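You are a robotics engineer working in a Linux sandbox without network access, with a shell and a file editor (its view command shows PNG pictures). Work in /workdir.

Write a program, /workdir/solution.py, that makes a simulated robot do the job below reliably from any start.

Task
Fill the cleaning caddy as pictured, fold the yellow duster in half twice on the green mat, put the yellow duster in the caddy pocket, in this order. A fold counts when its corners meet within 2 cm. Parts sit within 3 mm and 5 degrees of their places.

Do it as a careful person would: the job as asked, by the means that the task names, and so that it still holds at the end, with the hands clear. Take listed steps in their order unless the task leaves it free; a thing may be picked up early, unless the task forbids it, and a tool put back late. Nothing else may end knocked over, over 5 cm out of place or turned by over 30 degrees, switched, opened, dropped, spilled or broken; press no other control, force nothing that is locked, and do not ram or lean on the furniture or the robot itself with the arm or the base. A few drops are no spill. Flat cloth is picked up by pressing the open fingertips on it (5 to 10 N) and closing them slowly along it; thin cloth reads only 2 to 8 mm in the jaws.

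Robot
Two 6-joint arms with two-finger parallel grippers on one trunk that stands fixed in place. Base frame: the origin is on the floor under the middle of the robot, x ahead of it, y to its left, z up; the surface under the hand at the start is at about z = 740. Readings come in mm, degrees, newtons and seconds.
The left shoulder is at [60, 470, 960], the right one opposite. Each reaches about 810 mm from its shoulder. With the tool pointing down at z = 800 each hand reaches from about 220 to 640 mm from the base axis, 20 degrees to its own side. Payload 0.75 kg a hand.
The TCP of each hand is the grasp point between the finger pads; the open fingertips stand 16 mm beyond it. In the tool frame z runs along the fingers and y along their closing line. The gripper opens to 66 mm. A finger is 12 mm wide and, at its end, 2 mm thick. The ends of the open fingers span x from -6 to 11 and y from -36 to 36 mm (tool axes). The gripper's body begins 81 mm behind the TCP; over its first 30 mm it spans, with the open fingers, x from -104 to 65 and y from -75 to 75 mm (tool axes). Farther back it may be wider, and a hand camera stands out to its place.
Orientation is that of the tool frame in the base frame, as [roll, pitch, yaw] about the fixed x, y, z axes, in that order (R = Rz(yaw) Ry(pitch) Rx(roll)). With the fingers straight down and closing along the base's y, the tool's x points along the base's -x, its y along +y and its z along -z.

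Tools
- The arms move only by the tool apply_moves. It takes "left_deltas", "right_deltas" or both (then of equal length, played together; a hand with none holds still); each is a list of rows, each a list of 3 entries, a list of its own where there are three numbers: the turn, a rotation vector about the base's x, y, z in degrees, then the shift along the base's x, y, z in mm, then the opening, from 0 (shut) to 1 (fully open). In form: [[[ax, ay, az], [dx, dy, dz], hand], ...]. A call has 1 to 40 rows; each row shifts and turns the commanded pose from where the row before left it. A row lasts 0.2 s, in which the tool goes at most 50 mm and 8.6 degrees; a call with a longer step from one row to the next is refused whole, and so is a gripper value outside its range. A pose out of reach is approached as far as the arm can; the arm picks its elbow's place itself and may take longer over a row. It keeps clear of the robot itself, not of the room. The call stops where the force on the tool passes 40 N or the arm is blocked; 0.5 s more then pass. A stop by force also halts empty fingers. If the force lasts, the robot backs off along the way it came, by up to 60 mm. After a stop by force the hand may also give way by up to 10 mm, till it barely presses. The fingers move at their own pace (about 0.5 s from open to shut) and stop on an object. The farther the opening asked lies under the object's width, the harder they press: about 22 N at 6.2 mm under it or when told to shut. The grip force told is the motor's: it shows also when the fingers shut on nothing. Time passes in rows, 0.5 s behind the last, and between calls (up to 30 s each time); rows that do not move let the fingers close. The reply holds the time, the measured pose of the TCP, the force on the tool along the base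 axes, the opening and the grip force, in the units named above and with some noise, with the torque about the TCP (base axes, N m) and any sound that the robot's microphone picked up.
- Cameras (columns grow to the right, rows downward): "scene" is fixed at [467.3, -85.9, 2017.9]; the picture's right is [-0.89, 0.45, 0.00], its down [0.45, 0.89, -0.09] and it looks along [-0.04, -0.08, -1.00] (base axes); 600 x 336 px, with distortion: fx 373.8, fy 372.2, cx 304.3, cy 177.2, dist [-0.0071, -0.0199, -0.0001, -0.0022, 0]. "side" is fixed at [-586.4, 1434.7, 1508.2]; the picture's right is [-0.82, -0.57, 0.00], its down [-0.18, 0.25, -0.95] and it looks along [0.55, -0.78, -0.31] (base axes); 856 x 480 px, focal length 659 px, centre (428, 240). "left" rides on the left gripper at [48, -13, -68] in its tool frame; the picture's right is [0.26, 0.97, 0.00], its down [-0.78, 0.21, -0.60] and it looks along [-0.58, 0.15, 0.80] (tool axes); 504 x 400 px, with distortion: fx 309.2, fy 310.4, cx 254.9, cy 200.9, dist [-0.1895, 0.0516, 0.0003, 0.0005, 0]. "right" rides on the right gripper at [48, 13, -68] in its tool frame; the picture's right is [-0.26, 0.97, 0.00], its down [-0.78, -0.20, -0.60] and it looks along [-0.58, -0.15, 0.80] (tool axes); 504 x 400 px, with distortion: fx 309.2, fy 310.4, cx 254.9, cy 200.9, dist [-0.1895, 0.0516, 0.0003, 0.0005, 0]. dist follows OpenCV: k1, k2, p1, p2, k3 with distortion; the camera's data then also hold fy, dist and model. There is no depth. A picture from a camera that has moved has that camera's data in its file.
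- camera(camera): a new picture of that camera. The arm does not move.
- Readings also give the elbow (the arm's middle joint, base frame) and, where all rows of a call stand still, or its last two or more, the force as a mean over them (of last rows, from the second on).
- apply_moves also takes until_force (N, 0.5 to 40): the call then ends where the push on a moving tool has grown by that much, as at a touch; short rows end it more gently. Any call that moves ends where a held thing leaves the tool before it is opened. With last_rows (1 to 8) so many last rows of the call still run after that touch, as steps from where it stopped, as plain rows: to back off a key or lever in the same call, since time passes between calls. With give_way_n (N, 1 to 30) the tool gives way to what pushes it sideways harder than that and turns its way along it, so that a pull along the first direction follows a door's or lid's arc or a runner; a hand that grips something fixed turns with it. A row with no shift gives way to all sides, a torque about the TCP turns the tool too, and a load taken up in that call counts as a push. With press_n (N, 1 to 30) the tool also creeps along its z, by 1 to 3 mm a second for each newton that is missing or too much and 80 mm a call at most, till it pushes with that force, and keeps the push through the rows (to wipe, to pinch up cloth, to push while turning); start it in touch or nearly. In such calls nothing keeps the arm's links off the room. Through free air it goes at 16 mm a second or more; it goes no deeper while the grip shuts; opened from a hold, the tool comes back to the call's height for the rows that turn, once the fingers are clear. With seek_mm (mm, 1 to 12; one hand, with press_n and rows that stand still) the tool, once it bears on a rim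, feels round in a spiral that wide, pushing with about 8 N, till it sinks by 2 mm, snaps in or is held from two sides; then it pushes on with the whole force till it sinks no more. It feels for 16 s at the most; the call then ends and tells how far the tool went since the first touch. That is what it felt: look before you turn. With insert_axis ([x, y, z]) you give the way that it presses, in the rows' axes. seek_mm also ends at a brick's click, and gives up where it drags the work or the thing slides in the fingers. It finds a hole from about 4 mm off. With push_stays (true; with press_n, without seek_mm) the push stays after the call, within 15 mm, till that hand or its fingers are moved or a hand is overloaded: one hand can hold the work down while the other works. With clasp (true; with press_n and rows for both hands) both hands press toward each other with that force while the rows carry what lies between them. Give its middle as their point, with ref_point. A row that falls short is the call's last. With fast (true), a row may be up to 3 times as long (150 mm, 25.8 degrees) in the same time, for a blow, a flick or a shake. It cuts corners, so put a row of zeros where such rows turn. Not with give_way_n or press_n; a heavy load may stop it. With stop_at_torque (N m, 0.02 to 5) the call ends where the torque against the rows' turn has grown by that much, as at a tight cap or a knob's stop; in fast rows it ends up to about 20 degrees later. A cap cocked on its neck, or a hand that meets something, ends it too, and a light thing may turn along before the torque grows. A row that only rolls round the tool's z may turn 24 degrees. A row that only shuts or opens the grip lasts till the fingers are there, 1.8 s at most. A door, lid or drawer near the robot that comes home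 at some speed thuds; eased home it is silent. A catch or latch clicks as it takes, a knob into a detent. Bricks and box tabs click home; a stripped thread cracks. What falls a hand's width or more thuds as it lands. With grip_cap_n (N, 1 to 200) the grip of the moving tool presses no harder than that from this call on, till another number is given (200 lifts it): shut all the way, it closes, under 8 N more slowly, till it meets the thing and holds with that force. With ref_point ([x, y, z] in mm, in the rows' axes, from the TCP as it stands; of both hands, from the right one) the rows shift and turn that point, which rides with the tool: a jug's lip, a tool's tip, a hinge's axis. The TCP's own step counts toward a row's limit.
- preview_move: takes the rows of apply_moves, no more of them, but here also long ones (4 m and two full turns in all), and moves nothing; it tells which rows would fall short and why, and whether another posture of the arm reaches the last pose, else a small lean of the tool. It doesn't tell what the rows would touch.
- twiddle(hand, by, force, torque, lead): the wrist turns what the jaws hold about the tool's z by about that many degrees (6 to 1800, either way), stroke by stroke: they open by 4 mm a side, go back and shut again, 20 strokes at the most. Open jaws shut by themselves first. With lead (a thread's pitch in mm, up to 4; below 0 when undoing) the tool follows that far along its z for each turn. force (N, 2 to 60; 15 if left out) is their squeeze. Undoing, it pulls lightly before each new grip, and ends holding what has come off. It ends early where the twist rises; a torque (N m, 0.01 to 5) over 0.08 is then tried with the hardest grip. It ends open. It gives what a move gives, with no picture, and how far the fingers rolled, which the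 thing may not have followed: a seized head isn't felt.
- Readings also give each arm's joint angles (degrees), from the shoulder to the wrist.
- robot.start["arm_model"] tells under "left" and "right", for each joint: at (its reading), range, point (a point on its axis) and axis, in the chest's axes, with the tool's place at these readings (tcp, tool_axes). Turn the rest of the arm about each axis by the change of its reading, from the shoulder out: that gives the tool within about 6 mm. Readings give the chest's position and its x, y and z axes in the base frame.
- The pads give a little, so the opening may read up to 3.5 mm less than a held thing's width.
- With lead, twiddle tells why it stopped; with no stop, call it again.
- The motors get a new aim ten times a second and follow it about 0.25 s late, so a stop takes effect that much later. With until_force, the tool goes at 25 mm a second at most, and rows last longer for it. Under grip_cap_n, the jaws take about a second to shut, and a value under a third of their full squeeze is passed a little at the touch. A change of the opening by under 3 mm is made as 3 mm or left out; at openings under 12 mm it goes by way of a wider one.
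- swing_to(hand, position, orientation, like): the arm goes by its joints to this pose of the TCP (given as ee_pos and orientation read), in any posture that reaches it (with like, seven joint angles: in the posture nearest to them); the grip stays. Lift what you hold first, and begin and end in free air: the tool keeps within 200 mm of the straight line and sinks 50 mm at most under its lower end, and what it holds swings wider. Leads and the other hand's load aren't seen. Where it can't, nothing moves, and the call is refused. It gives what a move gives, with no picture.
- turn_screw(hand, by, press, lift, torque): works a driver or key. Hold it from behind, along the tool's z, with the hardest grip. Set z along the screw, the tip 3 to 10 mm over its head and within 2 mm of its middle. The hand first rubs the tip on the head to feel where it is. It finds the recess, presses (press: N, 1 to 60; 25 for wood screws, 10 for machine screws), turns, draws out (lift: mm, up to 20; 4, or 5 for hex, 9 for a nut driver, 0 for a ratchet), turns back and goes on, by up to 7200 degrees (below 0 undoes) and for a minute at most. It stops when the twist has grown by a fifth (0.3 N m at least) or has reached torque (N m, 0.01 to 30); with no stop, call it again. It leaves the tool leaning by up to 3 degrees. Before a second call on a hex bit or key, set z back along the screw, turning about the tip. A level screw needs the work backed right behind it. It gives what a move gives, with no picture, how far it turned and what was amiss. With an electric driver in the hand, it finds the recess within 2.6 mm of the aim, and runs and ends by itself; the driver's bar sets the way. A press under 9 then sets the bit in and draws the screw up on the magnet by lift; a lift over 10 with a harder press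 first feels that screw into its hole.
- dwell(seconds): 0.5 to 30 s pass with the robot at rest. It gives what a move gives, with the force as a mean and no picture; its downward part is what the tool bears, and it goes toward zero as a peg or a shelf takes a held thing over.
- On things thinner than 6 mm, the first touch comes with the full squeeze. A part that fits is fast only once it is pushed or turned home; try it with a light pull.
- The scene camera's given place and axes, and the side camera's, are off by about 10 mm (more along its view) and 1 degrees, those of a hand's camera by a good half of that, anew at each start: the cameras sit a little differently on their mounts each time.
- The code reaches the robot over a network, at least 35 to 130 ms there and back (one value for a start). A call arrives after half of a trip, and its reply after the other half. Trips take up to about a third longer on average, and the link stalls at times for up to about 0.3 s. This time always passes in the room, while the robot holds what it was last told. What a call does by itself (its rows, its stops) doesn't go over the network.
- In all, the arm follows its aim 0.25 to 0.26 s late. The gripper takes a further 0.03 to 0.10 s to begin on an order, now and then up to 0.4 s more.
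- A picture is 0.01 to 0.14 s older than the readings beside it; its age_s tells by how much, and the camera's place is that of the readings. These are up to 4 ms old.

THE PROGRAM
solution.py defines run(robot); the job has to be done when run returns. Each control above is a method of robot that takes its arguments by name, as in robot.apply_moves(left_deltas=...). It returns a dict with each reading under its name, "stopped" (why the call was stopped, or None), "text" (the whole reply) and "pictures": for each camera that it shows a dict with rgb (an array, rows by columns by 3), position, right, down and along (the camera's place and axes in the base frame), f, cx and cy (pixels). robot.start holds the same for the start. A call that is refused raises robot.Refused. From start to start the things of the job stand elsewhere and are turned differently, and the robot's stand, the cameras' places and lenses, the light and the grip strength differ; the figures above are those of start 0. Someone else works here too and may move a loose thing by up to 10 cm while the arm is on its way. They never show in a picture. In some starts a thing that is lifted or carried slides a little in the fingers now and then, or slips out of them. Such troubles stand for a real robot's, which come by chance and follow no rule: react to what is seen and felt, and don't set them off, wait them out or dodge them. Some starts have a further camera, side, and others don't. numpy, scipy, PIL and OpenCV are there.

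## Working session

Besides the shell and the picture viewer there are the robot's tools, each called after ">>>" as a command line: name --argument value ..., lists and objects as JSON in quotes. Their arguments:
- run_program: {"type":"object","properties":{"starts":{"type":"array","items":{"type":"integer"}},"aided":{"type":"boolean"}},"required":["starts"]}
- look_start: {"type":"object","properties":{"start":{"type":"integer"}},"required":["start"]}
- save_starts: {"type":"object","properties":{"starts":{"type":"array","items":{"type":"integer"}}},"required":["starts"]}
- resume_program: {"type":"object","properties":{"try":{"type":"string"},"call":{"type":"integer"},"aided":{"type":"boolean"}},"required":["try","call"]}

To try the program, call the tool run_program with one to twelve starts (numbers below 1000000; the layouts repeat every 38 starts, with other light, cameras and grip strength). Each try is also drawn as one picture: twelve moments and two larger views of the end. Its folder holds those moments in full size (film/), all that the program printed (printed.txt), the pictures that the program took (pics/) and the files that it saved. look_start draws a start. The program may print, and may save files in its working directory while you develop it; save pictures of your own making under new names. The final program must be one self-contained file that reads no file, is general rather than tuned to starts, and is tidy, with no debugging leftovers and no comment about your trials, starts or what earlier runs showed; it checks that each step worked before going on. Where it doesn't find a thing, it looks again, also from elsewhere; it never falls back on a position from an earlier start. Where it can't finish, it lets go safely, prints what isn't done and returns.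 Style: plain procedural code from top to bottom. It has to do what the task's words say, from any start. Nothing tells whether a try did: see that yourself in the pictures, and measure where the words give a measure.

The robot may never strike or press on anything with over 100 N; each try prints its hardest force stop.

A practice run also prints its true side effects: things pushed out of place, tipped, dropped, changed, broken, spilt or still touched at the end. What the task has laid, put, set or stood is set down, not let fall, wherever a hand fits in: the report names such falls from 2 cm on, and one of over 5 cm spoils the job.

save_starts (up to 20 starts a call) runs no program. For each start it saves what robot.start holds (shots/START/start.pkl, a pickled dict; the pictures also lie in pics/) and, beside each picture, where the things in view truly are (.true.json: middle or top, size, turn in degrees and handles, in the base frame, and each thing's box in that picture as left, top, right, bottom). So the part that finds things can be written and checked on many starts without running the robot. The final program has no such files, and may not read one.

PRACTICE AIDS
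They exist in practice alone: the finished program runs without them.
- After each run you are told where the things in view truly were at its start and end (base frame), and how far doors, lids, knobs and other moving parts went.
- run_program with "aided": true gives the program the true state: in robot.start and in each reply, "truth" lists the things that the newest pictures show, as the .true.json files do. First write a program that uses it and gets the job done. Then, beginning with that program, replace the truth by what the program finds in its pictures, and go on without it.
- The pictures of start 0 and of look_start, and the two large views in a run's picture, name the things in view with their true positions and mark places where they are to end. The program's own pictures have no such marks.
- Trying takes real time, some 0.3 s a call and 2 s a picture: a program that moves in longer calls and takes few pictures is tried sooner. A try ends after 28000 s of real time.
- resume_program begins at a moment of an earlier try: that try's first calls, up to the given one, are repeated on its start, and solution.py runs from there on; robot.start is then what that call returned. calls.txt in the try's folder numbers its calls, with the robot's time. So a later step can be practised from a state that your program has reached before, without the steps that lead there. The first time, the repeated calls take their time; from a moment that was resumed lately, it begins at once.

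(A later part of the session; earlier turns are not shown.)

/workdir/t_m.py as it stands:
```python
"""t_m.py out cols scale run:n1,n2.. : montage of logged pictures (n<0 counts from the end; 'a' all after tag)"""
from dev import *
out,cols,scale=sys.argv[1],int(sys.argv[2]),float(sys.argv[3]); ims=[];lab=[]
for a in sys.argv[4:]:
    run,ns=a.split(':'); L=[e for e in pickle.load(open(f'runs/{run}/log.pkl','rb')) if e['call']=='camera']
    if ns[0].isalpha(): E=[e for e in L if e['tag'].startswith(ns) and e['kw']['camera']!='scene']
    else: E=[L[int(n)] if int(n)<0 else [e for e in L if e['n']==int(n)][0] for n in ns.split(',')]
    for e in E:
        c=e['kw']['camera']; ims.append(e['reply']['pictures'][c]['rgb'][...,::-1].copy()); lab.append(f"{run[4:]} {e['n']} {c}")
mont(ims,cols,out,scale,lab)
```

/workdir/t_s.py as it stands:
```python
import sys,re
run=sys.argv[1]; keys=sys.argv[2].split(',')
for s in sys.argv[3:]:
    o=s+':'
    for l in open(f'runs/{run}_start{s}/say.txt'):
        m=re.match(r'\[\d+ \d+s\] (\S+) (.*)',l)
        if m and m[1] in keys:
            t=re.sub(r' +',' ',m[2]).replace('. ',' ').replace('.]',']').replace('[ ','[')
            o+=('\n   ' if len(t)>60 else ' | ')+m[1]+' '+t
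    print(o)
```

>>> run_program --starts '[25,63,101,139,6,44,82,120,24,62,100,138]' --aided true

```text
start 25: the program ran to its end; ended at 112 s after 53 calls; force stops 0; side effects: care cloth is still touched; picture: runs/018_start25/film.png
truly, at the start (base frame, mm): cleaning caddy middle [457.0, -351.0, 753.0], turned -86.0 degrees; contact spray can middle [427.0, 279.0, 792.0], turned 131.0 degrees; key polish bottle middle [557.0, 435.0, 788.0], turned 116.0 degrees; swab tube middle [473.0, 352.0, 782.0], turned -149.0 degrees; key brush middle [659.0, 313.0, 786.0], turned -10.0 degrees; head cleaner bottle middle [732.0, 371.0, 775.0], turned -66.0 degrees; fader grease pot middle [599.0, 293.0, 763.0], turned -95.0 degrees; dust blower middle [498.0, 279.0, 794.0], turned -48.0 degrees; cleaning cassette box middle [350.0, 383.0, 773.0], turned -75.0 degrees; screen wipes pack middle [316.0, 279.0, 770.0], turned -15.0 degrees; yellow duster middle [448.0, -10.0, 743.0], its own corners [[298.0, 131.0, 743.0], [306.0, -150.0, 744.0], [590.0, -146.0, 743.0], [581.0, 135.0, 743.0]], 100% lying open; green mat top [460.0, 15.0, 742.0], turned -90.0 degrees; caddy pocket top [384.0, -356.0, 746.0], turned -86.0 degrees; orange patch lead middle [455.0, 562.0, 742.0]; purple patch lead middle [545.0, 562.0, 742.0]; caddy leaflet middle [744.0, 15.0, 873.0], turned -90.0 degrees
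truly, at the end (base frame, mm): cleaning caddy middle [457.0, -351.0, 753.0], turned -86.0 degrees; contact spray can middle [427.0, 279.0, 792.0], turned 131.0 degrees; key polish bottle middle [557.0, 435.0, 788.0], turned 116.0 degrees; swab tube middle [473.0, 352.0, 782.0], turned -149.0 degrees; key brush middle [659.0, 313.0, 786.0], turned -10.0 degrees; head cleaner bottle middle [732.0, 371.0, 775.0], turned -66.0 degrees; fader grease pot middle [599.0, 293.0, 763.0], turned -95.0 degrees; dust blower middle [498.0, 279.0, 794.0], turned -48.0 degrees; cleaning cassette box middle [350.0, 383.0, 773.0], turned -75.0 degrees; screen wipes pack middle [316.0, 279.0, 770.0], turned -15.0 degrees; yellow duster middle [416.0, -33.0, 844.0], its own corners [[470.0, -3.0, 899.0], [464.0, -100.0, 772.0], [486.0, -32.0, 900.0], [473.0, -31.0, 886.0]], 15% lying open; green mat top [460.0, 15.0, 742.0], turned -90.0 degrees; caddy pocket top [384.0, -356.0, 746.0], turned -86.0 degrees; yellow patch lead middle [365.0, 637.0, 742.0]; yellow patch plug middle [343.0, 734.0, 745.0], turned -177.0 degrees; caddy leaflet middle [744.0, 15.0, 873.0], turned -90.0 degrees
 ~~~~~~^^^^^^^^^^^^^^^^^^^^^^^^^^^^^^^^^^^^^^^^^^^^^^^^^^^^^^^^^^^^
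  File "solution.py", line 259, in follow
    play(bot, {hand: aims_for(hand, bot[hand], paths[hand]) for hand in paths}, grips)
    ~~~~^^^^^^^^^^^^^^^^^^^^^^^^^^^^^^^^^^^^^^^^^^^^^^^^^^^^^^^^^^^^^^^^^^^^^^^^^^^^^^
  File "solution.py", line 254, in play
    raise Trouble(reason)
<run_path>.Trouble: an arm fell short of its goal

start 63: the program ran to its end; ended at 132 s after 61 calls; force stops 0; side effects: none; picture: runs/018_start63/film.png
truly, at the start (base frame, mm): cleaning caddy middle [457.0, -351.0, 753.0], turned -86.0 degrees; contact spray can middle [427.0, 279.0, 792.0], turned 131.0 degrees; key polish bottle middle [557.0, 435.0, 788.0], turned 116.0 degrees; swab tube middle [473.0, 352.0, 782.0], turned -149.0 degrees; key brush middle [659.0, 313.0, 786.0], turned -10.0 degrees; head cleaner bottle middle [732.0, 371.0, 775.0], turned -66.0 degrees; fader grease pot middle [599.0, 292.0, 763.0], turned -95.0 degrees; dust blower middle [498.0, 278.0, 794.0], turned -48.0 degrees; cleaning cassette box middle [350.0, 383.0, 773.0], turned -75.0 degrees; screen wipes pack middle [316.0, 279.0, 770.0], turned -15.0 degrees; yellow duster middle [448.0, -10.0, 743.0], its own corners [[298.0, 131.0, 743.0], [306.0, -150.0, 744.0], [590.0, -146.0, 743.0], [581.0, 135.0, 743.0]], 100% lying open; green mat top [460.0, 15.0, 742.0], turned -90.0 degrees; caddy pocket top [384.0, -356.0, 746.0], turned -86.0 degrees; caddy leaflet middle [744.0, 15.0, 873.0], turned -90.0 degrees
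truly, at the end (base frame, mm): cleaning caddy middle [457.0, -351.0, 753.0], turned -86.0 degrees; contact spray can middle [427.0, 279.0, 792.0], turned 131.0 degrees; key polish bottle middle [557.0, 435.0, 788.0], turned 116.0 degrees; swab tube middle [473.0, 352.0, 782.0], turned -149.0 degrees; key brush middle [659.0, 313.0, 786.0], turned -10.0 degrees; head cleaner bottle middle [732.0, 371.0, 775.0], turned -66.0 degrees; fader grease pot middle [599.0, 292.0, 763.0], turned -95.0 degrees; dust blower middle [498.0, 278.0, 794.0], turned -48.0 degrees; cleaning cassette box middle [350.0, 383.0, 773.0], turned -75.0 degrees; screen wipes pack middle [316.0, 279.0, 770.0], turned -15.0 degrees; yellow duster middle [396.0, -349.0, 752.0], its own corners [[446.0, -265.0, 747.0], [450.0, -301.0, 762.0], [450.0, -274.0, 753.0], [464.0, -271.0, 747.0]], 28% lying open; green mat top [460.0, 15.0, 742.0], turned -90.0 degrees; caddy pocket top [384.0, -356.0, 746.0], turned -86.0 degrees; yellow patch lead middle [365.0, 637.0, 742.0]; orange patch plug middle [433.0, 659.0, 745.0], turned -177.0 degrees; orange patch lead middle [455.0, 562.0, 742.0]

start 101: the program ran to its end; ended at 20 s after 8 calls; force stops 0; side effects: none; picture: runs/018_start101/film.png
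truly, at the start (base frame, mm): cleaning caddy middle [457.0, -351.0, 753.0], turned -86.0 degrees; contact spray can middle [427.0, 279.0, 792.0], turned 131.0 degrees; key polish bottle middle [557.0, 435.0, 788.0], turned 116.0 degrees; swab tube middle [473.0, 352.0, 782.0], turned -149.0 degrees; key brush middle [659.0, 313.0, 786.0], turned -10.0 degrees; head cleaner bottle middle [732.0, 371.0, 775.0], turned -66.0 degrees; fader grease pot middle [599.0, 292.0, 763.0], turned -95.0 degrees; dust blower middle [498.0, 278.0, 794.0], turned -48.0 degrees; cleaning cassette box middle [350.0, 383.0, 773.0], turned -75.0 degrees; screen wipes pack middle [316.0, 279.0, 770.0], turned -15.0 degrees; yellow duster middle [448.0, -10.0, 743.0], its own corners [[298.0, 131.0, 743.0], [306.0, -150.0, 744.0], [590.0, -146.0, 743.0], [581.0, 135.0, 743.0]], 100% lying open; green mat top [460.0, 15.0, 742.0], turned -90.0 degrees; caddy pocket top [384.0, -356.0, 746.0], turned -86.0 degrees; orange patch lead middle [455.0, 562.0, 742.0]; purple patch lead middle [545.0, 562.0, 742.0]; caddy leaflet middle [744.0, 15.0, 873.0], turned -90.0 degrees
truly, at the end (base frame, mm): cleaning caddy middle [457.0, -351.0, 753.0], turned -86.0 degrees; contact spray can middle [427.0, 279.0, 792.0], turned 131.0 degrees; key polish bottle middle [557.0, 435.0, 788.0], turned 116.0 degrees; swab tube middle [473.0, 352.0, 782.0], turned -149.0 degrees; key brush middle [659.0, 313.0, 786.0], turned -10.0 degrees; head cleaner bottle middle [732.0, 371.0, 775.0], turned -66.0 degrees; fader grease pot middle [599.0, 292.0, 763.0], turned -95.0 degrees; dust blower middle [498.0, 278.0, 794.0], turned -48.0 degrees; cleaning cassette box middle [350.0, 383.0, 773.0], turned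 -75.0 degrees; screen wipes pack middle [316.0, 279.0, 770.0], turned -15.0 degrees; yellow duster middle [448.0, -10.0, 743.0], its own corners [[298.0, 131.0, 743.0], [306.0, -150.0, 744.0], [590.0, -146.0, 743.0], [581.0, 135.0, 743.0]], 100% lying open; green mat top [460.0, 15.0, 742.0], turned -90.0 degrees; caddy pocket top [384.0, -356.0, 746.0], turned -86.0 degrees; caddy leaflet middle [744.0, 15.0, 873.0], turned -90.0 degrees
^^^^^^^^^^^^^^^^^^^^^^^^^^^^^^^^^^^^^^^^^^^^^^^^^^^^^^^^^^^^^^^^^^^
  File "solution.py", line 259, in follow
    play(bot, {hand: aims_for(hand, bot[hand], paths[hand]) for hand in paths}, grips)
    ~~~~^^^^^^^^^^^^^^^^^^^^^^^^^^^^^^^^^^^^^^^^^^^^^^^^^^^^^^^^^^^^^^^^^^^^^^^^^^^^^^
  File "solution.py", line 254, in play
    raise Trouble(reason)
<run_path>.Trouble: an arm fell short of its goal

start 139: the program ran to its end; ended at 112 s after 55 calls; force stops 0; side effects: care cloth is still touched; picture: runs/018_start139/film.png
truly, at the start (base frame, mm): cleaning caddy middle [457.0, -351.0, 753.0], turned -86.0 degrees; contact spray can middle [427.0, 279.0, 792.0], turned 131.0 degrees; key polish bottle middle [557.0, 435.0, 788.0], turned 116.0 degrees; swab tube middle [473.0, 352.0, 782.0], turned -149.0 degrees; key brush middle [659.0, 313.0, 786.0], turned -10.0 degrees; head cleaner bottle middle [732.0, 371.0, 775.0], turned -66.0 degrees; fader grease pot middle [599.0, 292.0, 763.0], turned -95.0 degrees; dust blower middle [498.0, 278.0, 794.0], turned -48.0 degrees; cleaning cassette box middle [350.0, 383.0, 773.0], turned -75.0 degrees; screen wipes pack middle [316.0, 279.0, 770.0], turned -15.0 degrees; yellow duster middle [448.0, -10.0, 743.0], its own corners [[298.0, 131.0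, 743.0], [306.0, -150.0, 744.0], [590.0, -146.0, 743.0], [581.0, 135.0, 743.0]], 100% lying open; green mat top [460.0, 15.0, 742.0], turned -90.0 degrees; caddy pocket top [384.0, -356.0, 746.0], turned -86.0 degrees; yellow patch plug middle [343.0, 734.0, 745.0], turned -177.0 degrees; yellow patch plug middle [387.0, 734.0, 745.0], turned -176.0 degrees; yellow patch lead middle [365.0, 637.0, 742.0]
truly, at the end (base frame, mm): cleaning caddy middle [457.0, -351.0, 753.0], turned -86.0 degrees; contact spray can middle [427.0, 279.0, 792.0], turned 131.0 degrees; key polish bottle middle [557.0, 435.0, 788.0], turned 116.0 degrees; swab tube middle [473.0, 352.0, 782.0], turned -149.0 degrees; key brush middle [659.0, 313.0, 786.0], turned -10.0 degrees; head cleaner bottle middle [732.0, 371.0, 775.0], turned -66.0 degrees; fader grease pot middle [599.0, 292.0, 763.0], turned -95.0 degrees; dust blower middle [498.0, 278.0, 794.0], turned -48.0 degrees; cleaning cassette box middle [350.0, 383.0, 773.0], turned -75.0 degrees; screen wipes pack middle [316.0, 279.0, 770.0], turned -15.0 degrees; yellow duster middle [444.0, -15.0, 748.0], its own corners [[496.0, 75.0, 743.0], [496.0, 27.0, 762.0], [504.0, 56.0, 747.0], [498.0, 68.0, 745.0]], 28% lying open; green mat top [460.0, 15.0, 742.0], turned -90.0 degrees; caddy pocket top [384.0, -356.0, 746.0], turned -86.0 degrees; yellow patch lead middle [365.0, 637.0, 742.0]; caddy leaflet middle [744.0, 15.0, 873.0], turned -90.0 degrees; orange patch plug middle [433.0, 659.0, 745.0], turned -177.0 degrees
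^^^^^^^
  File "solution.py", line 275, in settle
    play(bot, {hand: [np.where(np.abs(off) > [.05, .05, .08, .12, .12, .3], arm['read'] + off + lead, arm['aim'])]})
    ~~~~^^^^^^^^^^^^^^^^^^^^^^^^^^^^^^^^^^^^^^^^^^^^^^^^^^^^^^^^^^^^^^^^^^^^^^^^^^^^^^^^^^^^^^^^^^^^^^^^^^^^^^^^^^^^
  File "solution.py", line 254, in play
    raise Trouble(reason)
<run_path>.Trouble: an arm fell short of its goal

start 6: the program ran to its end; ended at 109 s after 51 calls; force stops 0; side effects: care cloth is still touched; picture: runs/018_start6/film.png
truly, at the start (base frame, mm): cleaning caddy middle [464.0, -347.0, 753.0], turned -80.0 degrees; contact spray can middle [631.0, 370.0, 792.0], turned 12.0 degrees; key polish bottle middle [752.0, 305.0, 788.0], turned -61.0 degrees; swab tube middle [378.0, 331.0, 782.0], turned -53.0 degrees; key brush middle [497.0, 314.0, 786.0], turned -1.0 degrees; head cleaner bottle middle [391.0, 260.0, 775.0], turned -114.0 degrees; fader grease pot middle [303.0, 300.0, 763.0], turned 80.0 degrees; dust blower middle [585.0, 444.0, 794.0], turned -179.0 degrees; cleaning cassette box middle [437.0, 412.0, 773.0], turned -73.0 degrees; screen wipes pack middle [563.0, 325.0, 770.0], turned 84.0 degrees; yellow duster middle [449.0, 23.0, 743.0], its own corners [[302.0, 168.0, 743.0], [304.0, -113.0, 744.0], [587.0, -116.0, 743.0], [586.0, 165.0, 743.0]], 100% lying open; green mat top [460.0, 15.0, 742.0], turned -90.0 degrees; caddy pocket top [392.0, -359.0, 746.0], turned -80.0 degrees; yellow patch plug middle [343.0, 734.0, 745.0], turned -177.0 degrees; yellow patch plug middle [387.0, 734.0, 745.0], turned -176.0 degrees; yellow patch lead middle [365.0, 637.0, 742.0]
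truly, at the end (base frame, mm): cleaning caddy middle [464.0, -347.0, 753.0], turned -80.0 degrees; contact spray can middle [631.0, 370.0, 792.0], turned 12.0 degrees; key polish bottle middle [752.0, 305.0, 788.0], turned -61.0 degrees; swab tube middle [378.0, 331.0, 782.0], turned -53.0 degrees; key brush middle [497.0, 314.0, 786.0], turned -1.0 degrees; head cleaner bottle middle [391.0, 260.0, 775.0], turned -114.0 degrees; fader grease pot middle [303.0, 300.0, 763.0], turned 80.0 degrees; dust blower middle [585.0, 444.0, 794.0], turned -179.0 degrees; cleaning cassette box middle [437.0, 412.0, 773.0], turned -73.0 degrees; screen wipes pack middle [563.0, 325.0, 770.0], turned 84.0 degrees; yellow duster middle [423.0, 5.0, 812.0], its own corners [[489.0, 25.0, 743.0], [481.0, 3.0, 805.0], [488.0, 12.0, 745.0], [488.0, 27.0, 744.0]], 11% lying open; green mat top [460.0, 15.0, 742.0], turned -90.0 degrees; caddy pocket top [392.0, -359.0, 746.0], turned -80.0 degrees; yellow patch lead middle [365.0, 637.0, 742.0]; yellow patch plug middle [343.0, 734.0, 745.0], turned -177.0 degrees; yellow patch plug middle [387.0, 734.0, 745.0], turned -176.0 degrees
 ~~~~~~^^^^^^^^^^^^^^^^^^^^^^^^^^^^^^^^^^^^^^^^^^^^^^^^^^^^^^^^^^^^
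  File "solution.py", line 259, in follow
    play(bot, {hand: aims_for(hand, bot[hand], paths[hand]) for hand in paths}, grips)
    ~~~~^^^^^^^^^^^^^^^^^^^^^^^^^^^^^^^^^^^^^^^^^^^^^^^^^^^^^^^^^^^^^^^^^^^^^^^^^^^^^^
  File "solution.py", line 254, in play
    raise Trouble(reason)
<run_path>.Trouble: an arm fell short of its goal

start 44: the program ran to its end; ended at 95 s after 43 calls; force stops 0; side effects: none; picture: runs/018_start44/film.png
truly, at the start (base frame, mm): cleaning caddy middle [464.0, -347.0, 753.0], turned -80.0 degrees; contact spray can middle [631.0, 370.0, 792.0], turned 12.0 degrees; key polish bottle middle [752.0, 305.0, 788.0], turned -61.0 degrees; swab tube middle [378.0, 331.0, 782.0], turned -53.0 degrees; key brush middle [497.0, 314.0, 786.0], turned -1.0 degrees; head cleaner bottle middle [391.0, 260.0, 775.0], turned -114.0 degrees; fader grease pot middle [303.0, 300.0, 763.0], turned 80.0 degrees; dust blower middle [585.0, 444.0, 794.0], turned -179.0 degrees; cleaning cassette box middle [437.0, 412.0, 773.0], turned -73.0 degrees; screen wipes pack middle [563.0, 325.0, 770.0], turned 84.0 degrees; yellow duster middle [449.0, 23.0, 743.0], its own corners [[302.0, 168.0, 743.0], [304.0, -113.0, 744.0], [587.0, -116.0, 743.0], [586.0, 165.0, 743.0]], 100% lying open; green mat top [460.0, 15.0, 742.0], turned -90.0 degrees; caddy pocket top [392.0, -359.0, 746.0], turned -80.0 degrees
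truly, at the end (base frame, mm): cleaning caddy middle [464.0, -347.0, 753.0], turned -80.0 degrees; contact spray can middle [631.0, 370.0, 792.0], turned 12.0 degrees; key polish bottle middle [752.0, 305.0, 788.0], turned -61.0 degrees; swab tube middle [378.0, 331.0, 782.0], turned -53.0 degrees; key brush middle [497.0, 314.0, 786.0], turned -1.0 degrees; head cleaner bottle middle [391.0, 260.0, 775.0], turned -114.0 degrees; fader grease pot middle [303.0, 300.0, 763.0], turned 80.0 degrees; dust blower middle [585.0, 444.0, 794.0], turned -179.0 degrees; cleaning cassette box middle [437.0, 412.0, 773.0], turned -73.0 degrees; screen wipes pack middle [563.0, 325.0, 770.0], turned 84.0 degrees; yellow duster middle [445.0, 15.0, 748.0], its own corners [[474.0, 137.0, 743.0], [548.0, -52.0, 743.0], [501.0, 91.0, 759.0], [527.0, 65.0, 743.0]], 36% lying open; green mat top [460.0, 15.0, 742.0], turned -90.0 degrees; caddy pocket top [392.0, -359.0, 746.0], turned -80.0 degrees; yellow patch lead middle [365.0, 637.0, 742.0]; yellow patch plug middle [343.0, 734.0, 745.0], turned -177.0 degrees; yellow patch plug middle [387.0, 734.0, 745.0], turned -176.0 degrees
 call last):
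  File "solution.py", line 1750, in run
    experiment(bot)
    ~~~~~~~~~~^^^^^
  File "solution.py", line 1972, in experiment
    tool = cloth_poses(bot, 'right', at_height(edge + outward * (out - gap / 2), MAT_TOP + 4), outward, gap)[0]
           ~~~~~~~~~~~~~~~~~~~~~~~~~~~~~~~~~~~~~~~~~~~~~~~~~~~~~~~~~~~~~~~~~~~~~~~~~~~~~~~~~~~~~~~~~~~~~~~~~^^^
IndexError: list index out of range

start 82: the program ran to its end; ended at 20 s after 8 calls; force stops 0; side effects: none; picture: runs/018_start82/film.png
truly, at the start (base frame, mm): cleaning caddy middle [464.0, -347.0, 753.0], turned -80.0 degrees; contact spray can middle [631.0, 370.0, 792.0], turned 12.0 degrees; key polish bottle middle [752.0, 305.0, 788.0], turned -61.0 degrees; swab tube middle [378.0, 331.0, 782.0], turned -53.0 degrees; key brush middle [497.0, 314.0, 786.0], turned -1.0 degrees; head cleaner bottle middle [391.0, 260.0, 775.0], turned -114.0 degrees; fader grease pot middle [303.0, 299.0, 763.0], turned 80.0 degrees; dust blower middle [585.0, 443.0, 794.0], turned -179.0 degrees; cleaning cassette box middle [438.0, 412.0, 773.0], turned -73.0 degrees; screen wipes pack middle [563.0, 325.0, 770.0], turned 84.0 degrees; yellow duster middle [449.0, 23.0, 743.0], its own corners [[302.0, 168.0, 743.0], [304.0, -113.0, 744.0], [587.0, -116.0, 743.0], [586.0, 164.0, 743.0]], 100% lying open; green mat top [460.0, 15.0, 742.0], turned -90.0 degrees; caddy pocket top [392.0, -360.0, 746.0], turned -80.0 degrees; caddy leaflet middle [744.0, 15.0, 873.0], turned -90.0 degrees
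truly, at the end (base frame, mm): cleaning caddy middle [464.0, -347.0, 753.0], turned -80.0 degrees; contact spray can middle [631.0, 370.0, 792.0], turned 12.0 degrees; key polish bottle middle [752.0, 305.0, 788.0], turned -61.0 degrees; swab tube middle [378.0, 331.0, 782.0], turned -53.0 degrees; key brush middle [497.0, 314.0, 786.0], turned -1.0 degrees; head cleaner bottle middle [391.0, 260.0, 775.0], turned -114.0 degrees; fader grease pot middle [303.0, 299.0, 763.0], turned 80.0 degrees; dust blower middle [585.0, 443.0, 794.0], turned -179.0 degrees; cleaning cassette box middle [438.0, 412.0, 773.0], turned -73.0 degrees; screen wipes pack middle [563.0, 325.0, 770.0], turned 84.0 degrees; yellow duster middle [449.0, 23.0, 743.0], its own corners [[302.0, 168.0, 743.0], [304.0, -113.0, 744.0], [587.0, -116.0, 743.0], [586.0, 164.0, 743.0]], 100% lying open; green mat top [460.0, 15.0, 742.0], turned -90.0 degrees; caddy pocket top [392.0, -360.0, 746.0], turned -80.0 degrees; caddy leaflet middle [744.0, 15.0, 873.0], turned -90.0 degrees; orange patch lead middle [455.0, 562.0, 742.0]; purple patch lead middle [545.0, 562.0, 742.0]
^^^^^^^^^^^^^^^^^^^^^^^^^^^^^^^^^^^^^^^^^^^^^^^^^^^^^^^^^^^^^^^^^^^
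  File "solution.py", line 259, in follow
    play(bot, {hand: aims_for(hand, bot[hand], paths[hand]) for hand in paths}, grips)
    ~~~~^^^^^^^^^^^^^^^^^^^^^^^^^^^^^^^^^^^^^^^^^^^^^^^^^^^^^^^^^^^^^^^^^^^^^^^^^^^^^^
  File "solution.py", line 254, in play
    raise Trouble(reason)
<run_path>.Trouble: an arm fell short of its goal

start 120: the program ran to its end; ended at 120 s after 57 calls; force stops 0; side effects: care cloth is still touched; picture: runs/018_start120/film.png
truly, at the start (base frame, mm): cleaning caddy middle [464.0, -347.0, 753.0], turned -80.0 degrees; contact spray can middle [631.0, 370.0, 792.0], turned 12.0 degrees; key polish bottle middle [752.0, 305.0, 788.0], turned -61.0 degrees; swab tube middle [378.0, 331.0, 782.0], turned -53.0 degrees; key brush middle [497.0, 314.0, 786.0], turned -1.0 degrees; head cleaner bottle middle [391.0, 260.0, 775.0], turned -114.0 degrees; fader grease pot middle [303.0, 299.0, 763.0], turned 80.0 degrees; dust blower middle [585.0, 443.0, 794.0], turned -179.0 degrees; cleaning cassette box middle [438.0, 412.0, 773.0], turned -73.0 degrees; screen wipes pack middle [563.0, 325.0, 770.0], turned 84.0 degrees; yellow duster middle [449.0, 23.0, 743.0], its own corners [[302.0, 168.0, 743.0], [304.0, -113.0, 744.0], [587.0, -116.0, 743.0], [586.0, 164.0, 743.0]], 100% lying open; green mat top [460.0, 15.0, 742.0], turned -90.0 degrees; caddy pocket top [392.0, -360.0, 746.0], turned -80.0 degrees; yellow patch plug middle [343.0, 734.0, 745.0], turned -177.0 degrees; yellow patch plug middle [387.0, 734.0, 745.0], turned -176.0 degrees; yellow patch lead middle [365.0, 637.0, 742.0]
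truly, at the end (base frame, mm): cleaning caddy middle [464.0, -347.0, 753.0], turned -80.0 degrees; contact spray can middle [631.0, 370.0, 792.0], turned 12.0 degrees; key polish bottle middle [752.0, 305.0, 788.0], turned -61.0 degrees; swab tube middle [378.0, 331.0, 782.0], turned -53.0 degrees; key brush middle [497.0, 314.0, 786.0], turned -1.0 degrees; head cleaner bottle middle [391.0, 260.0, 775.0], turned -114.0 degrees; fader grease pot middle [303.0, 299.0, 763.0], turned 80.0 degrees; dust blower middle [585.0, 443.0, 794.0], turned -179.0 degrees; cleaning cassette box middle [438.0, 412.0, 773.0], turned -73.0 degrees; screen wipes pack middle [563.0, 325.0, 770.0], turned 84.0 degrees; yellow duster middle [426.0, -4.0, 870.0], its own corners [[475.0, -26.0, 780.0], [485.0, 24.0, 825.0], [482.0, 31.0, 803.0], [488.0, -4.0, 802.0]], 11% lying open; green mat top [460.0, 15.0, 742.0], turned -90.0 degrees; caddy pocket top [392.0, -360.0, 746.0], turned -80.0 degrees; yellow patch lead middle [365.0, 637.0, 742.0]; yellow patch plug middle [343.0, 734.0, 745.0], turned -177.0 degrees; yellow patch plug middle [387.0, 734.0, 745.0], turned -176.0 degrees
 ~~~~~~^^^^^^^^^^^^^^^^^^^^^^^^^^^^^^^^^^^^^^^^^^^^^^^^^^^^^^^^^^^^
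  File "solution.py", line 259, in follow
    play(bot, {hand: aims_for(hand, bot[hand], paths[hand]) for hand in paths}, grips)
    ~~~~^^^^^^^^^^^^^^^^^^^^^^^^^^^^^^^^^^^^^^^^^^^^^^^^^^^^^^^^^^^^^^^^^^^^^^^^^^^^^^
  File "solution.py", line 254, in play
    raise Trouble(reason)
<run_path>.Trouble: an arm fell short of its goal

start 24: the program ran to its end; ended at 95 s after 45 calls; force stops 0; side effects: none; picture: runs/018_start24/film.png
truly, at the start (base frame, mm): cleaning caddy middle [533.0, -518.0, 753.0], turned -92.0 degrees; contact spray can middle [695.0, 291.0, 792.0], turned 4.0 degrees; key polish bottle middle [628.0, 195.0, 788.0], turned 156.0 degrees; swab tube middle [468.0, 201.0, 782.0], turned -130.0 degrees; key brush middle [349.0, 369.0, 786.0], turned -141.0 degrees; head cleaner bottle middle [567.0, 247.0, 775.0], turned 18.0 degrees; fader grease pot middle [524.0, 349.0, 763.0], turned 174.0 degrees; dust blower middle [386.0, 174.0, 794.0], turned 65.0 degrees; cleaning cassette box middle [334.0, 254.0, 773.0], turned -90.0 degrees; screen wipes pack middle [310.0, 158.0, 770.0], turned 12.0 degrees; yellow duster middle [457.0, -100.0, 743.0], its own corners [[298.0, 31.0, 743.0], [324.0, -249.0, 744.0], [607.0, -227.0, 743.0], [581.0, 53.0, 743.0]], 100% lying open; green mat top [460.0, -85.0, 742.0], turned -90.0 degrees; caddy pocket top [460.0, -515.0, 746.0], turned -92.0 degrees; yellow patch plug middle [343.0, 634.0, 745.0], turned -177.0 degrees; yellow patch plug middle [387.0, 634.0, 745.0], turned -176.0 degrees; modular synth middle [490.0, 805.0, 772.0], turned -90.0 degrees
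truly, at the end (base frame, mm): cleaning caddy middle [533.0, -518.0, 753.0], turned -92.0 degrees; contact spray can middle [695.0, 291.0, 792.0], turned 4.0 degrees; key polish bottle middle [628.0, 195.0, 788.0], turned 156.0 degrees; swab tube middle [468.0, 201.0, 782.0], turned -130.0 degrees; key brush middle [349.0, 369.0, 786.0], turned -141.0 degrees; head cleaner bottle middle [567.0, 247.0, 775.0], turned 18.0 degrees; fader grease pot middle [524.0, 349.0, 763.0], turned 174.0 degrees; dust blower middle [386.0, 174.0, 794.0], turned 65.0 degrees; cleaning cassette box middle [334.0, 254.0, 773.0], turned -90.0 degrees; screen wipes pack middle [310.0, 158.0, 770.0], turned 12.0 degrees; yellow duster middle [418.0, -91.0, 748.0], its own corners [[402.0, 41.0, 743.0], [526.0, -194.0, 763.0], [430.0, 6.0, 749.0], [500.0, -14.0, 743.0]], 39% lying open; green mat top [460.0, -85.0, 742.0], turned -90.0 degrees; caddy pocket top [460.0, -515.0, 746.0], turned -92.0 degrees; yellow patch plug middle [343.0, 634.0, 745.0], turned -177.0 degrees; yellow patch plug middle [387.0, 634.0, 745.0], turned -176.0 degrees; yellow patch lead middle [365.0, 537.0, 742.0]
 call last):
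  File "solution.py", line 1750, in run
    experiment(bot)
    ~~~~~~~~~~^^^^^
  File "solution.py", line 1972, in experiment
    tool = cloth_poses(bot, 'right', at_height(edge + outward * (out - gap / 2), MAT_TOP + 4), outward, gap)[0]
           ~~~~~~~~~~~~~~~~~~~~~~~~~~~~~~~~~~~~~~~~~~~~~~~~~~~~~~~~~~~~~~~~~~~~~~~~~~~~~~~~~~~~~~~~~~~~~~~~~^^^
IndexError: list index out of range

start 62: the program ran to its end; ended at 145 s after 56 calls; force stops 0; side effects: none; picture: runs/018_start62/film.png
truly, at the start (base frame, mm): cleaning caddy middle [533.0, -518.0, 753.0], turned -92.0 degrees; contact spray can middle [695.0, 291.0, 792.0], turned 4.0 degrees; key polish bottle middle [628.0, 195.0, 788.0], turned 156.0 degrees; swab tube middle [468.0, 201.0, 782.0], turned -130.0 degrees; key brush middle [349.0, 369.0, 786.0], turned -141.0 degrees; head cleaner bottle middle [567.0, 247.0, 775.0], turned 18.0 degrees; fader grease pot middle [524.0, 349.0, 763.0], turned 174.0 degrees; dust blower middle [386.0, 174.0, 794.0], turned 65.0 degrees; cleaning cassette box middle [334.0, 254.0, 773.0], turned -90.0 degrees; screen wipes pack middle [310.0, 158.0, 770.0], turned 12.0 degrees; yellow duster middle [457.0, -100.0, 743.0], its own corners [[298.0, 31.0, 743.0], [324.0, -249.0, 744.0], [607.0, -227.0, 743.0], [581.0, 53.0, 743.0]], 100% lying open; green mat top [460.0, -85.0, 742.0], turned -90.0 degrees; caddy pocket top [460.0, -515.0, 746.0], turned -92.0 degrees; caddy leaflet middle [743.0, -65.0, 873.0], turned -88.0 degrees
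truly, at the end (base frame, mm): cleaning caddy middle [533.0, -518.0, 753.0], turned -92.0 degrees; contact spray can middle [695.0, 291.0, 792.0], turned 4.0 degrees; key polish bottle middle [628.0, 195.0, 788.0], turned 156.0 degrees; swab tube middle [468.0, 201.0, 782.0], turned -130.0 degrees; key brush middle [349.0, 369.0, 786.0], turned -141.0 degrees; head cleaner bottle middle [567.0, 247.0, 775.0], turned 18.0 degrees; fader grease pot middle [524.0, 349.0, 763.0], turned 174.0 degrees; dust blower middle [386.0, 174.0, 794.0], turned 65.0 degrees; cleaning cassette box middle [334.0, 254.0, 773.0], turned -90.0 degrees; screen wipes pack middle [310.0, 158.0, 770.0], turned 12.0 degrees; yellow duster middle [444.0, -511.0, 756.0], its own corners [[503.0, -574.0, 749.0], [472.0, -572.0, 781.0], [508.0, -587.0, 757.0], [499.0, -579.0, 748.0]], 23% lying open; green mat top [460.0, -85.0, 742.0], turned -90.0 degrees; caddy pocket top [460.0, -515.0, 746.0], turned -92.0 degrees; yellow patch plug middle [343.0, 634.0, 745.0], turned -177.0 degrees; yellow patch plug middle [387.0, 634.0, 745.0], turned -176.0 degrees; yellow patch lead middle [365.0, 537.0, 742.0]

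start 100: the program ran to its end; ended at 136 s after 62 calls; force stops 0; side effects: none; picture: runs/018_start100/film.png
truly, at the start (base frame, mm): cleaning caddy middle [533.0, -518.0, 753.0], turned -92.0 degrees; contact spray can middle [695.0, 291.0, 792.0], turned 4.0 degrees; key polish bottle middle [628.0, 195.0, 788.0], turned 156.0 degrees; swab tube middle [468.0, 201.0, 782.0], turned -130.0 degrees; key brush middle [349.0, 369.0, 786.0], turned -141.0 degrees; head cleaner bottle middle [567.0, 247.0, 775.0], turned 18.0 degrees; fader grease pot middle [524.0, 349.0, 763.0], turned 174.0 degrees; dust blower middle [386.0, 174.0, 794.0], turned 65.0 degrees; cleaning cassette box middle [334.0, 254.0, 773.0], turned -90.0 degrees; screen wipes pack middle [310.0, 158.0, 770.0], turned 12.0 degrees; yellow duster middle [457.0, -100.0, 743.0], its own corners [[298.0, 31.0, 743.0], [324.0, -249.0, 744.0], [607.0, -227.0, 743.0], [581.0, 53.0, 743.0]], 100% lying open; green mat top [460.0, -85.0, 742.0], turned -90.0 degrees; caddy pocket top [460.0, -515.0, 746.0], turned -92.0 degrees
truly, at the end (base frame, mm): cleaning caddy middle [533.0, -518.0, 753.0], turned -92.0 degrees; contact spray can middle [695.0, 291.0, 792.0], turned 4.0 degrees; key polish bottle middle [628.0, 195.0, 788.0], turned 156.0 degrees; swab tube middle [468.0, 201.0, 782.0], turned -130.0 degrees; key brush middle [349.0, 369.0, 786.0], turned -141.0 degrees; head cleaner bottle middle [567.0, 247.0, 775.0], turned 18.0 degrees; fader grease pot middle [524.0, 349.0, 763.0], turned 174.0 degrees; dust blower middle [386.0, 174.0, 794.0], turned 65.0 degrees; cleaning cassette box middle [334.0, 254.0, 773.0], turned -90.0 degrees; screen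 wipes pack middle [310.0, 158.0, 770.0], turned 12.0 degrees; yellow duster middle [456.0, -467.0, 762.0], its own corners [[546.0, -425.0, 766.0], [536.0, -450.0, 753.0], [425.0, -367.0, 744.0], [432.0, -361.0, 741.0]], 31% lying open; green mat top [460.0, -85.0, 742.0], turned -90.0 degrees; caddy pocket top [460.0, -515.0, 746.0], turned -92.0 degrees; yellow patch plug middle [343.0, 634.0, 745.0], turned -177.0 degrees; yellow patch plug middle [387.0, 634.0, 745.0], turned -176.0 degrees; yellow patch lead middle [365.0, 537.0, 742.0]

start 138: the program ran to its end; ended at 94 s after 44 calls; force stops 0; side effects: none; picture: runs/018_start138/film.png
truly, at the start (base frame, mm): cleaning caddy middle [533.0, -518.0, 753.0], turned -92.0 degrees; contact spray can middle [695.0, 291.0, 792.0], turned 4.0 degrees; key polish bottle middle [628.0, 195.0, 788.0], turned 156.0 degrees; swab tube middle [468.0, 201.0, 782.0], turned -130.0 degrees; key brush middle [349.0, 369.0, 786.0], turned -141.0 degrees; head cleaner bottle middle [567.0, 247.0, 775.0], turned 18.0 degrees; fader grease pot middle [524.0, 349.0, 763.0], turned 174.0 degrees; dust blower middle [386.0, 174.0, 794.0], turned 65.0 degrees; cleaning cassette box middle [334.0, 254.0, 773.0], turned -90.0 degrees; screen wipes pack middle [310.0, 158.0, 770.0], turned 12.0 degrees; yellow duster middle [457.0, -100.0, 743.0], its own corners [[298.0, 31.0, 743.0], [324.0, -249.0, 744.0], [607.0, -227.0, 743.0], [581.0, 53.0, 743.0]], 100% lying open; green mat top [460.0, -85.0, 742.0], turned -90.0 degrees; caddy pocket top [460.0, -515.0, 746.0], turned -92.0 degrees; caddy leaflet middle [743.0, -65.0, 873.0], turned -88.0 degrees
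truly, at the end (base frame, mm): cleaning caddy middle [533.0, -518.0, 753.0], turned -92.0 degrees; contact spray can middle [695.0, 291.0, 792.0], turned 4.0 degrees; key polish bottle middle [628.0, 195.0, 788.0], turned 156.0 degrees; swab tube middle [468.0, 201.0, 782.0], turned -130.0 degrees; key brush middle [349.0, 369.0, 786.0], turned -141.0 degrees; head cleaner bottle middle [567.0, 247.0, 775.0], turned 18.0 degrees; fader grease pot middle [524.0, 349.0, 763.0], turned 174.0 degrees; dust blower middle [386.0, 174.0, 794.0], turned 65.0 degrees; cleaning cassette box middle [334.0, 254.0, 773.0], turned -90.0 degrees; screen wipes pack middle [310.0, 158.0, 770.0], turned 12.0 degrees; yellow duster middle [435.0, -89.0, 748.0], its own corners [[491.0, -2.0, 743.0], [483.0, -45.0, 768.0], [492.0, -13.0, 747.0], [492.0, -7.0, 745.0]], 29% lying open; green mat top [460.0, -85.0, 742.0], turned -90.0 degrees; caddy pocket top [460.0, -515.0, 746.0], turned -92.0 degrees; yellow patch plug middle [343.0, 634.0, 745.0], turned -177.0 degrees; yellow patch lead middle [365.0, 537.0, 742.0]; orange patch plug middle [433.0, 559.0, 745.0], turned -177.0 degrees
 call last):
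  File "solution.py", line 1750, in run
    experiment(bot)
    ~~~~~~~~~~^^^^^
  File "solution.py", line 1972, in experiment
    tool = cloth_poses(bot, 'right', at_height(edge + outward * (out - gap / 2), MAT_TOP + 4), outward, gap)[0]
           ~~~~~~~~~~~~~~~~~~~~~~~~~~~~~~~~~~~~~~~~~~~~~~~~~~~~~~~~~~~~~~~~~~~~~~~~~~~~~~~~~~~~~~~~~~~~~~~~~^^^
IndexError: list index out of range
```

```bash
cd /workdir; python3 t_s.py 018 first,RESULT,second,RESULT2,SMOOTHED,third,RESULT3,END 25 63 139 6 44 120 24 62 100 138 | cut -c1-260; for s in 25 63 139 44; do grep -E "closed|hang|there|up " runs/018_start$s/say.txt | cut -c1-200 | head -4; done
```

```text
25: | first 25 40 0 | RESULT [-3 -1 2] [10 0 1] top 756.0 | second 0.4 8 50 0 | RESULT2 [-16 -26 19] [-3 -2 3] [-2 -3 2] max 36 top 772.0 | SMOOTHED [-16 -28 22] [-3 -2 2] [-2 -4 2] max 39 top 775.0 | third open 0.35 10 60
63: | first 25 56 25 | RESULT [18 -11 0] [4 -10 1] top 759.0 | second 0.4 8 60 0 | RESULT2 [2 -33 16] [0 -5 5] [18 -13 0] max 37 top 769.0 | SMOOTHED [3 -34 16] [1 -5 5] [18 -13 0] max 38 top 770.0 | third spine 0.5 10 60 | RESULT3 [4 -36 15] [4 -9 6] [18 -6 0
139: | first 12 40 25 | RESULT [-3 -0 2] [11 1 1] top 756.0 | second 0.3 8 50 0 | RESULT2 [4 -58 23] [8 -19 6] [3 -8 2] max 63 top 778.0 | SMOOTHED [1 -48 19] [9 -19 4] [2 -7 2] max 52 top 778.0 | third open 0.35 10 60
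6: | first 25 40 0 | RESULT [-1 -2 2] [9 -1 0] top 756.0 | second 0.4 8 60 0 | RESULT2 [-9 -44 20] [4 -19 3] [0 -4 2] max 49 top 783.0 | SMOOTHED [-14 -38 17] [2 -20 4] [0 -3 2] max 44 top 773.0 | third spine 0.5 10 60
44: | first 25 56 25 | RESULT [26 -17 0] [10 -15 0] top 760.0 | second 0.4 8 50 20 | RESULT2 [90 -184 0] [32 -40 9] [59 -67 0] max 204 top 776.0 | SMOOTHED [75 -189 0] [27 -46 16] [53 -72 0] max 203 top 772.0 | third corner 0 10 60
120: | first 12 40 25 | RESULT [-3 -3 2] [4 -2 2] top 757.0 | second 0.4 8 50 0 | RESULT2 [-1 -23 15] [0 -7 16] [-1 -7 2] max 27 top 780.0 | SMOOTHED [-2 -22 15] [-1 -7 16] [-2 -7 2] max 27 top 779.0 | third spine 0.5 10 60
24: | first 25 40 0 | RESULT [43 -9 0] [14 -15 0] top 774.0 | second 0.4 8 50 20 | RESULT2 [126 -228 18] [31 -39 1] [97 -54 0] max 261 top 776.0 | SMOOTHED [124 -235 20] [28 -35 6] [98 -55 0] max 266 top 776.0 | third corner 0 10 60
62: | first 25 56 25 | RESULT [-6 -3 2] [2 -1 2] top 767.0 | second 0.3 8 50 0 | RESULT2 [-3 -27 20] [-5 5 8] [-0 -6 2] max 34 top 778.0 | SMOOTHED [-5 -22 20] [-6 4 10] [-0 -6 2] max 30 top 779.0 | third open 0.35 10 60 | RESULT3 [-31 2 32] [5 -13 8] [-4 -5 -
100: | first 45 40 25 | RESULT [-10 -1 7] [1 4 2] top 769.0 | second 0.4 8 50 0 | RESULT2 [-9 -21 24] [-5 -7 9] [-8 -5 5] max 33 top 776.0 | SMOOTHED [-10 -22 25] [-6 -6 5] [-9 -5 3] max 35 top 772.0 | third spine 0.5 10 60 | RESULT3 [-10 -25 -13] [-121 58 -22
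138: | first 12 40 25 | RESULT [-1 -2 2] [6 -1 2] top 756.0 | second 0.4 8 60 0 | RESULT2 [-7 -41 24] [1 -11 4] [1 -5 2] max 48 top 779.0 | SMOOTHED [-8 -43 25] [1 -11 4] [1 -5 2] max 50 top 778.0 | third corner 0 10 60
[10 31s] closed (318 134 743) (328 -148 744) (579 -143 743) (564 138 743) top 757 open 0.92 l(446 109 745) g2.2 F6 r(451 -121 743) g1.9 F4
[13 38s] hang (514 136 749) (515 -145 759) (524 -146 757) (521 133 760) top 897 open 0.10 l(517 111 883) g2.2 F-2 r(524 -120 883) g1.9 F-2
[17 45s] there (485 138 743) (489 -144 743) (499 -143 744) (481 137 745) top 768 open 0.52 l(362 108 754) g2.2 F-3 r(371 -122 753) g1.9 F-4
[19 48s] up (485 138 743) (489 -144 743) (499 -144 744) (482 137 745) top 756 open 0.55 l(346 109 822) g26.2 F-4 r(354 -122 822) g26.7 F-6
[10 32s] closed (330 133 743) (346 -149 745) (566 -148 743) (561 133 743) top 759 open 0.82 l(443 108 745) g3.7 F7 r(451 -121 742) g3.2 F6
[13 39s] hang (523 137 761) (515 -144 766) (523 -152 766) (528 127 748) top 890 open 0.10 l(517 110 875) g3.0 F1 r(523 -119 876) g3.2 F-2
[17 46s] there (480 138 743) (486 -144 743) (490 -152 744) (495 129 743) top 767 open 0.50 l(370 107 753) g3.0 F-4 r(378 -121 755) g3.0 F-4
[19 49s] up (480 138 743) (486 -144 743) (490 -154 744) (498 127 743) top 759 open 0.54 l(354 108 822) g26.0 F-5 r(362 -122 824) g26.5 F-5
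[13 36s] closed (317 134 743) (327 -148 744) (576 -144 743) (565 137 743) top 757 open 0.92 l(443 122 745) g3.1 F7 r(451 -134 743) g3.4 F8
[16 43s] hang (513 138 753) (519 -144 758) (528 -145 754) (520 135 757) top 896 open 0.08 l(516 125 883) g2.8 F-1 r(525 -133 883) g2.2 F-2
[20 51s] there (486 137 743) (488 -145 743) (499 -144 744) (482 137 745) top 765 open 0.53 l(360 120 752) g2.8 F-4 r(370 -135 753) g2.2 F-4
[22 54s] up (486 137 743) (488 -145 743) (499 -144 744) (483 137 745) top 756 open 0.54 l(344 122 821) g26.9 F-4 r(354 -137 820) g26.3 F-5
[11 33s] closed (325 167 743) (329 -115 744) (557 -123 743) (566 158 743) top 762 open 0.85 l(441 139 744) g7.8 F7 r(442 -90 743) g3.4 F5
[14 40s] hang (501 166 761) (515 -113 767) (517 -130 765) (521 149 743) top 892 open 0.12 l(521 140 876) g2.2 F-0 r(522 -92 876) g3.1 F-1
[18 46s] there (483 167 743) (484 -115 743) (492 -130 743) (509 150 743) top 766 open 0.54 l(373 140 752) g2.2 F-5 r(374 -89 753) g3.1 F-4
[20 50s] up (483 167 743) (483 -115 743) (493 -130 743) (509 150 743) top 760 open 0.57 l(358 141 822) g26.4 F-4 r(358 -89 823) g26.0 F-5
```

```bash
cd /workdir && python3 t_m.py v/a.png 4 0.9 018_start138:yellow && python3 t_m.py v/b.png 4 0.9 018_start63:yellow; grep -hE "Error|Trouble:|line 1[89]..|line 20" runs/018_start{101,25,139,6,120}/say.txt | head -20
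```

```text
  File "solution.py", line 1889, in experiment
<run_path>.Trouble: an arm fell short of its goal
  File "solution.py", line 1996, in experiment
<run_path>.Trouble: an arm fell short of its goal
  File "solution.py", line 1975, in experiment
<run_path>.Trouble: an arm fell short of its goal
  File "solution.py", line 1996, in experiment
<run_path>.Trouble: an arm fell short of its goal
  File "solution.py", line 1996, in experiment
<run_path>.Trouble: an arm fell short of its goal
```

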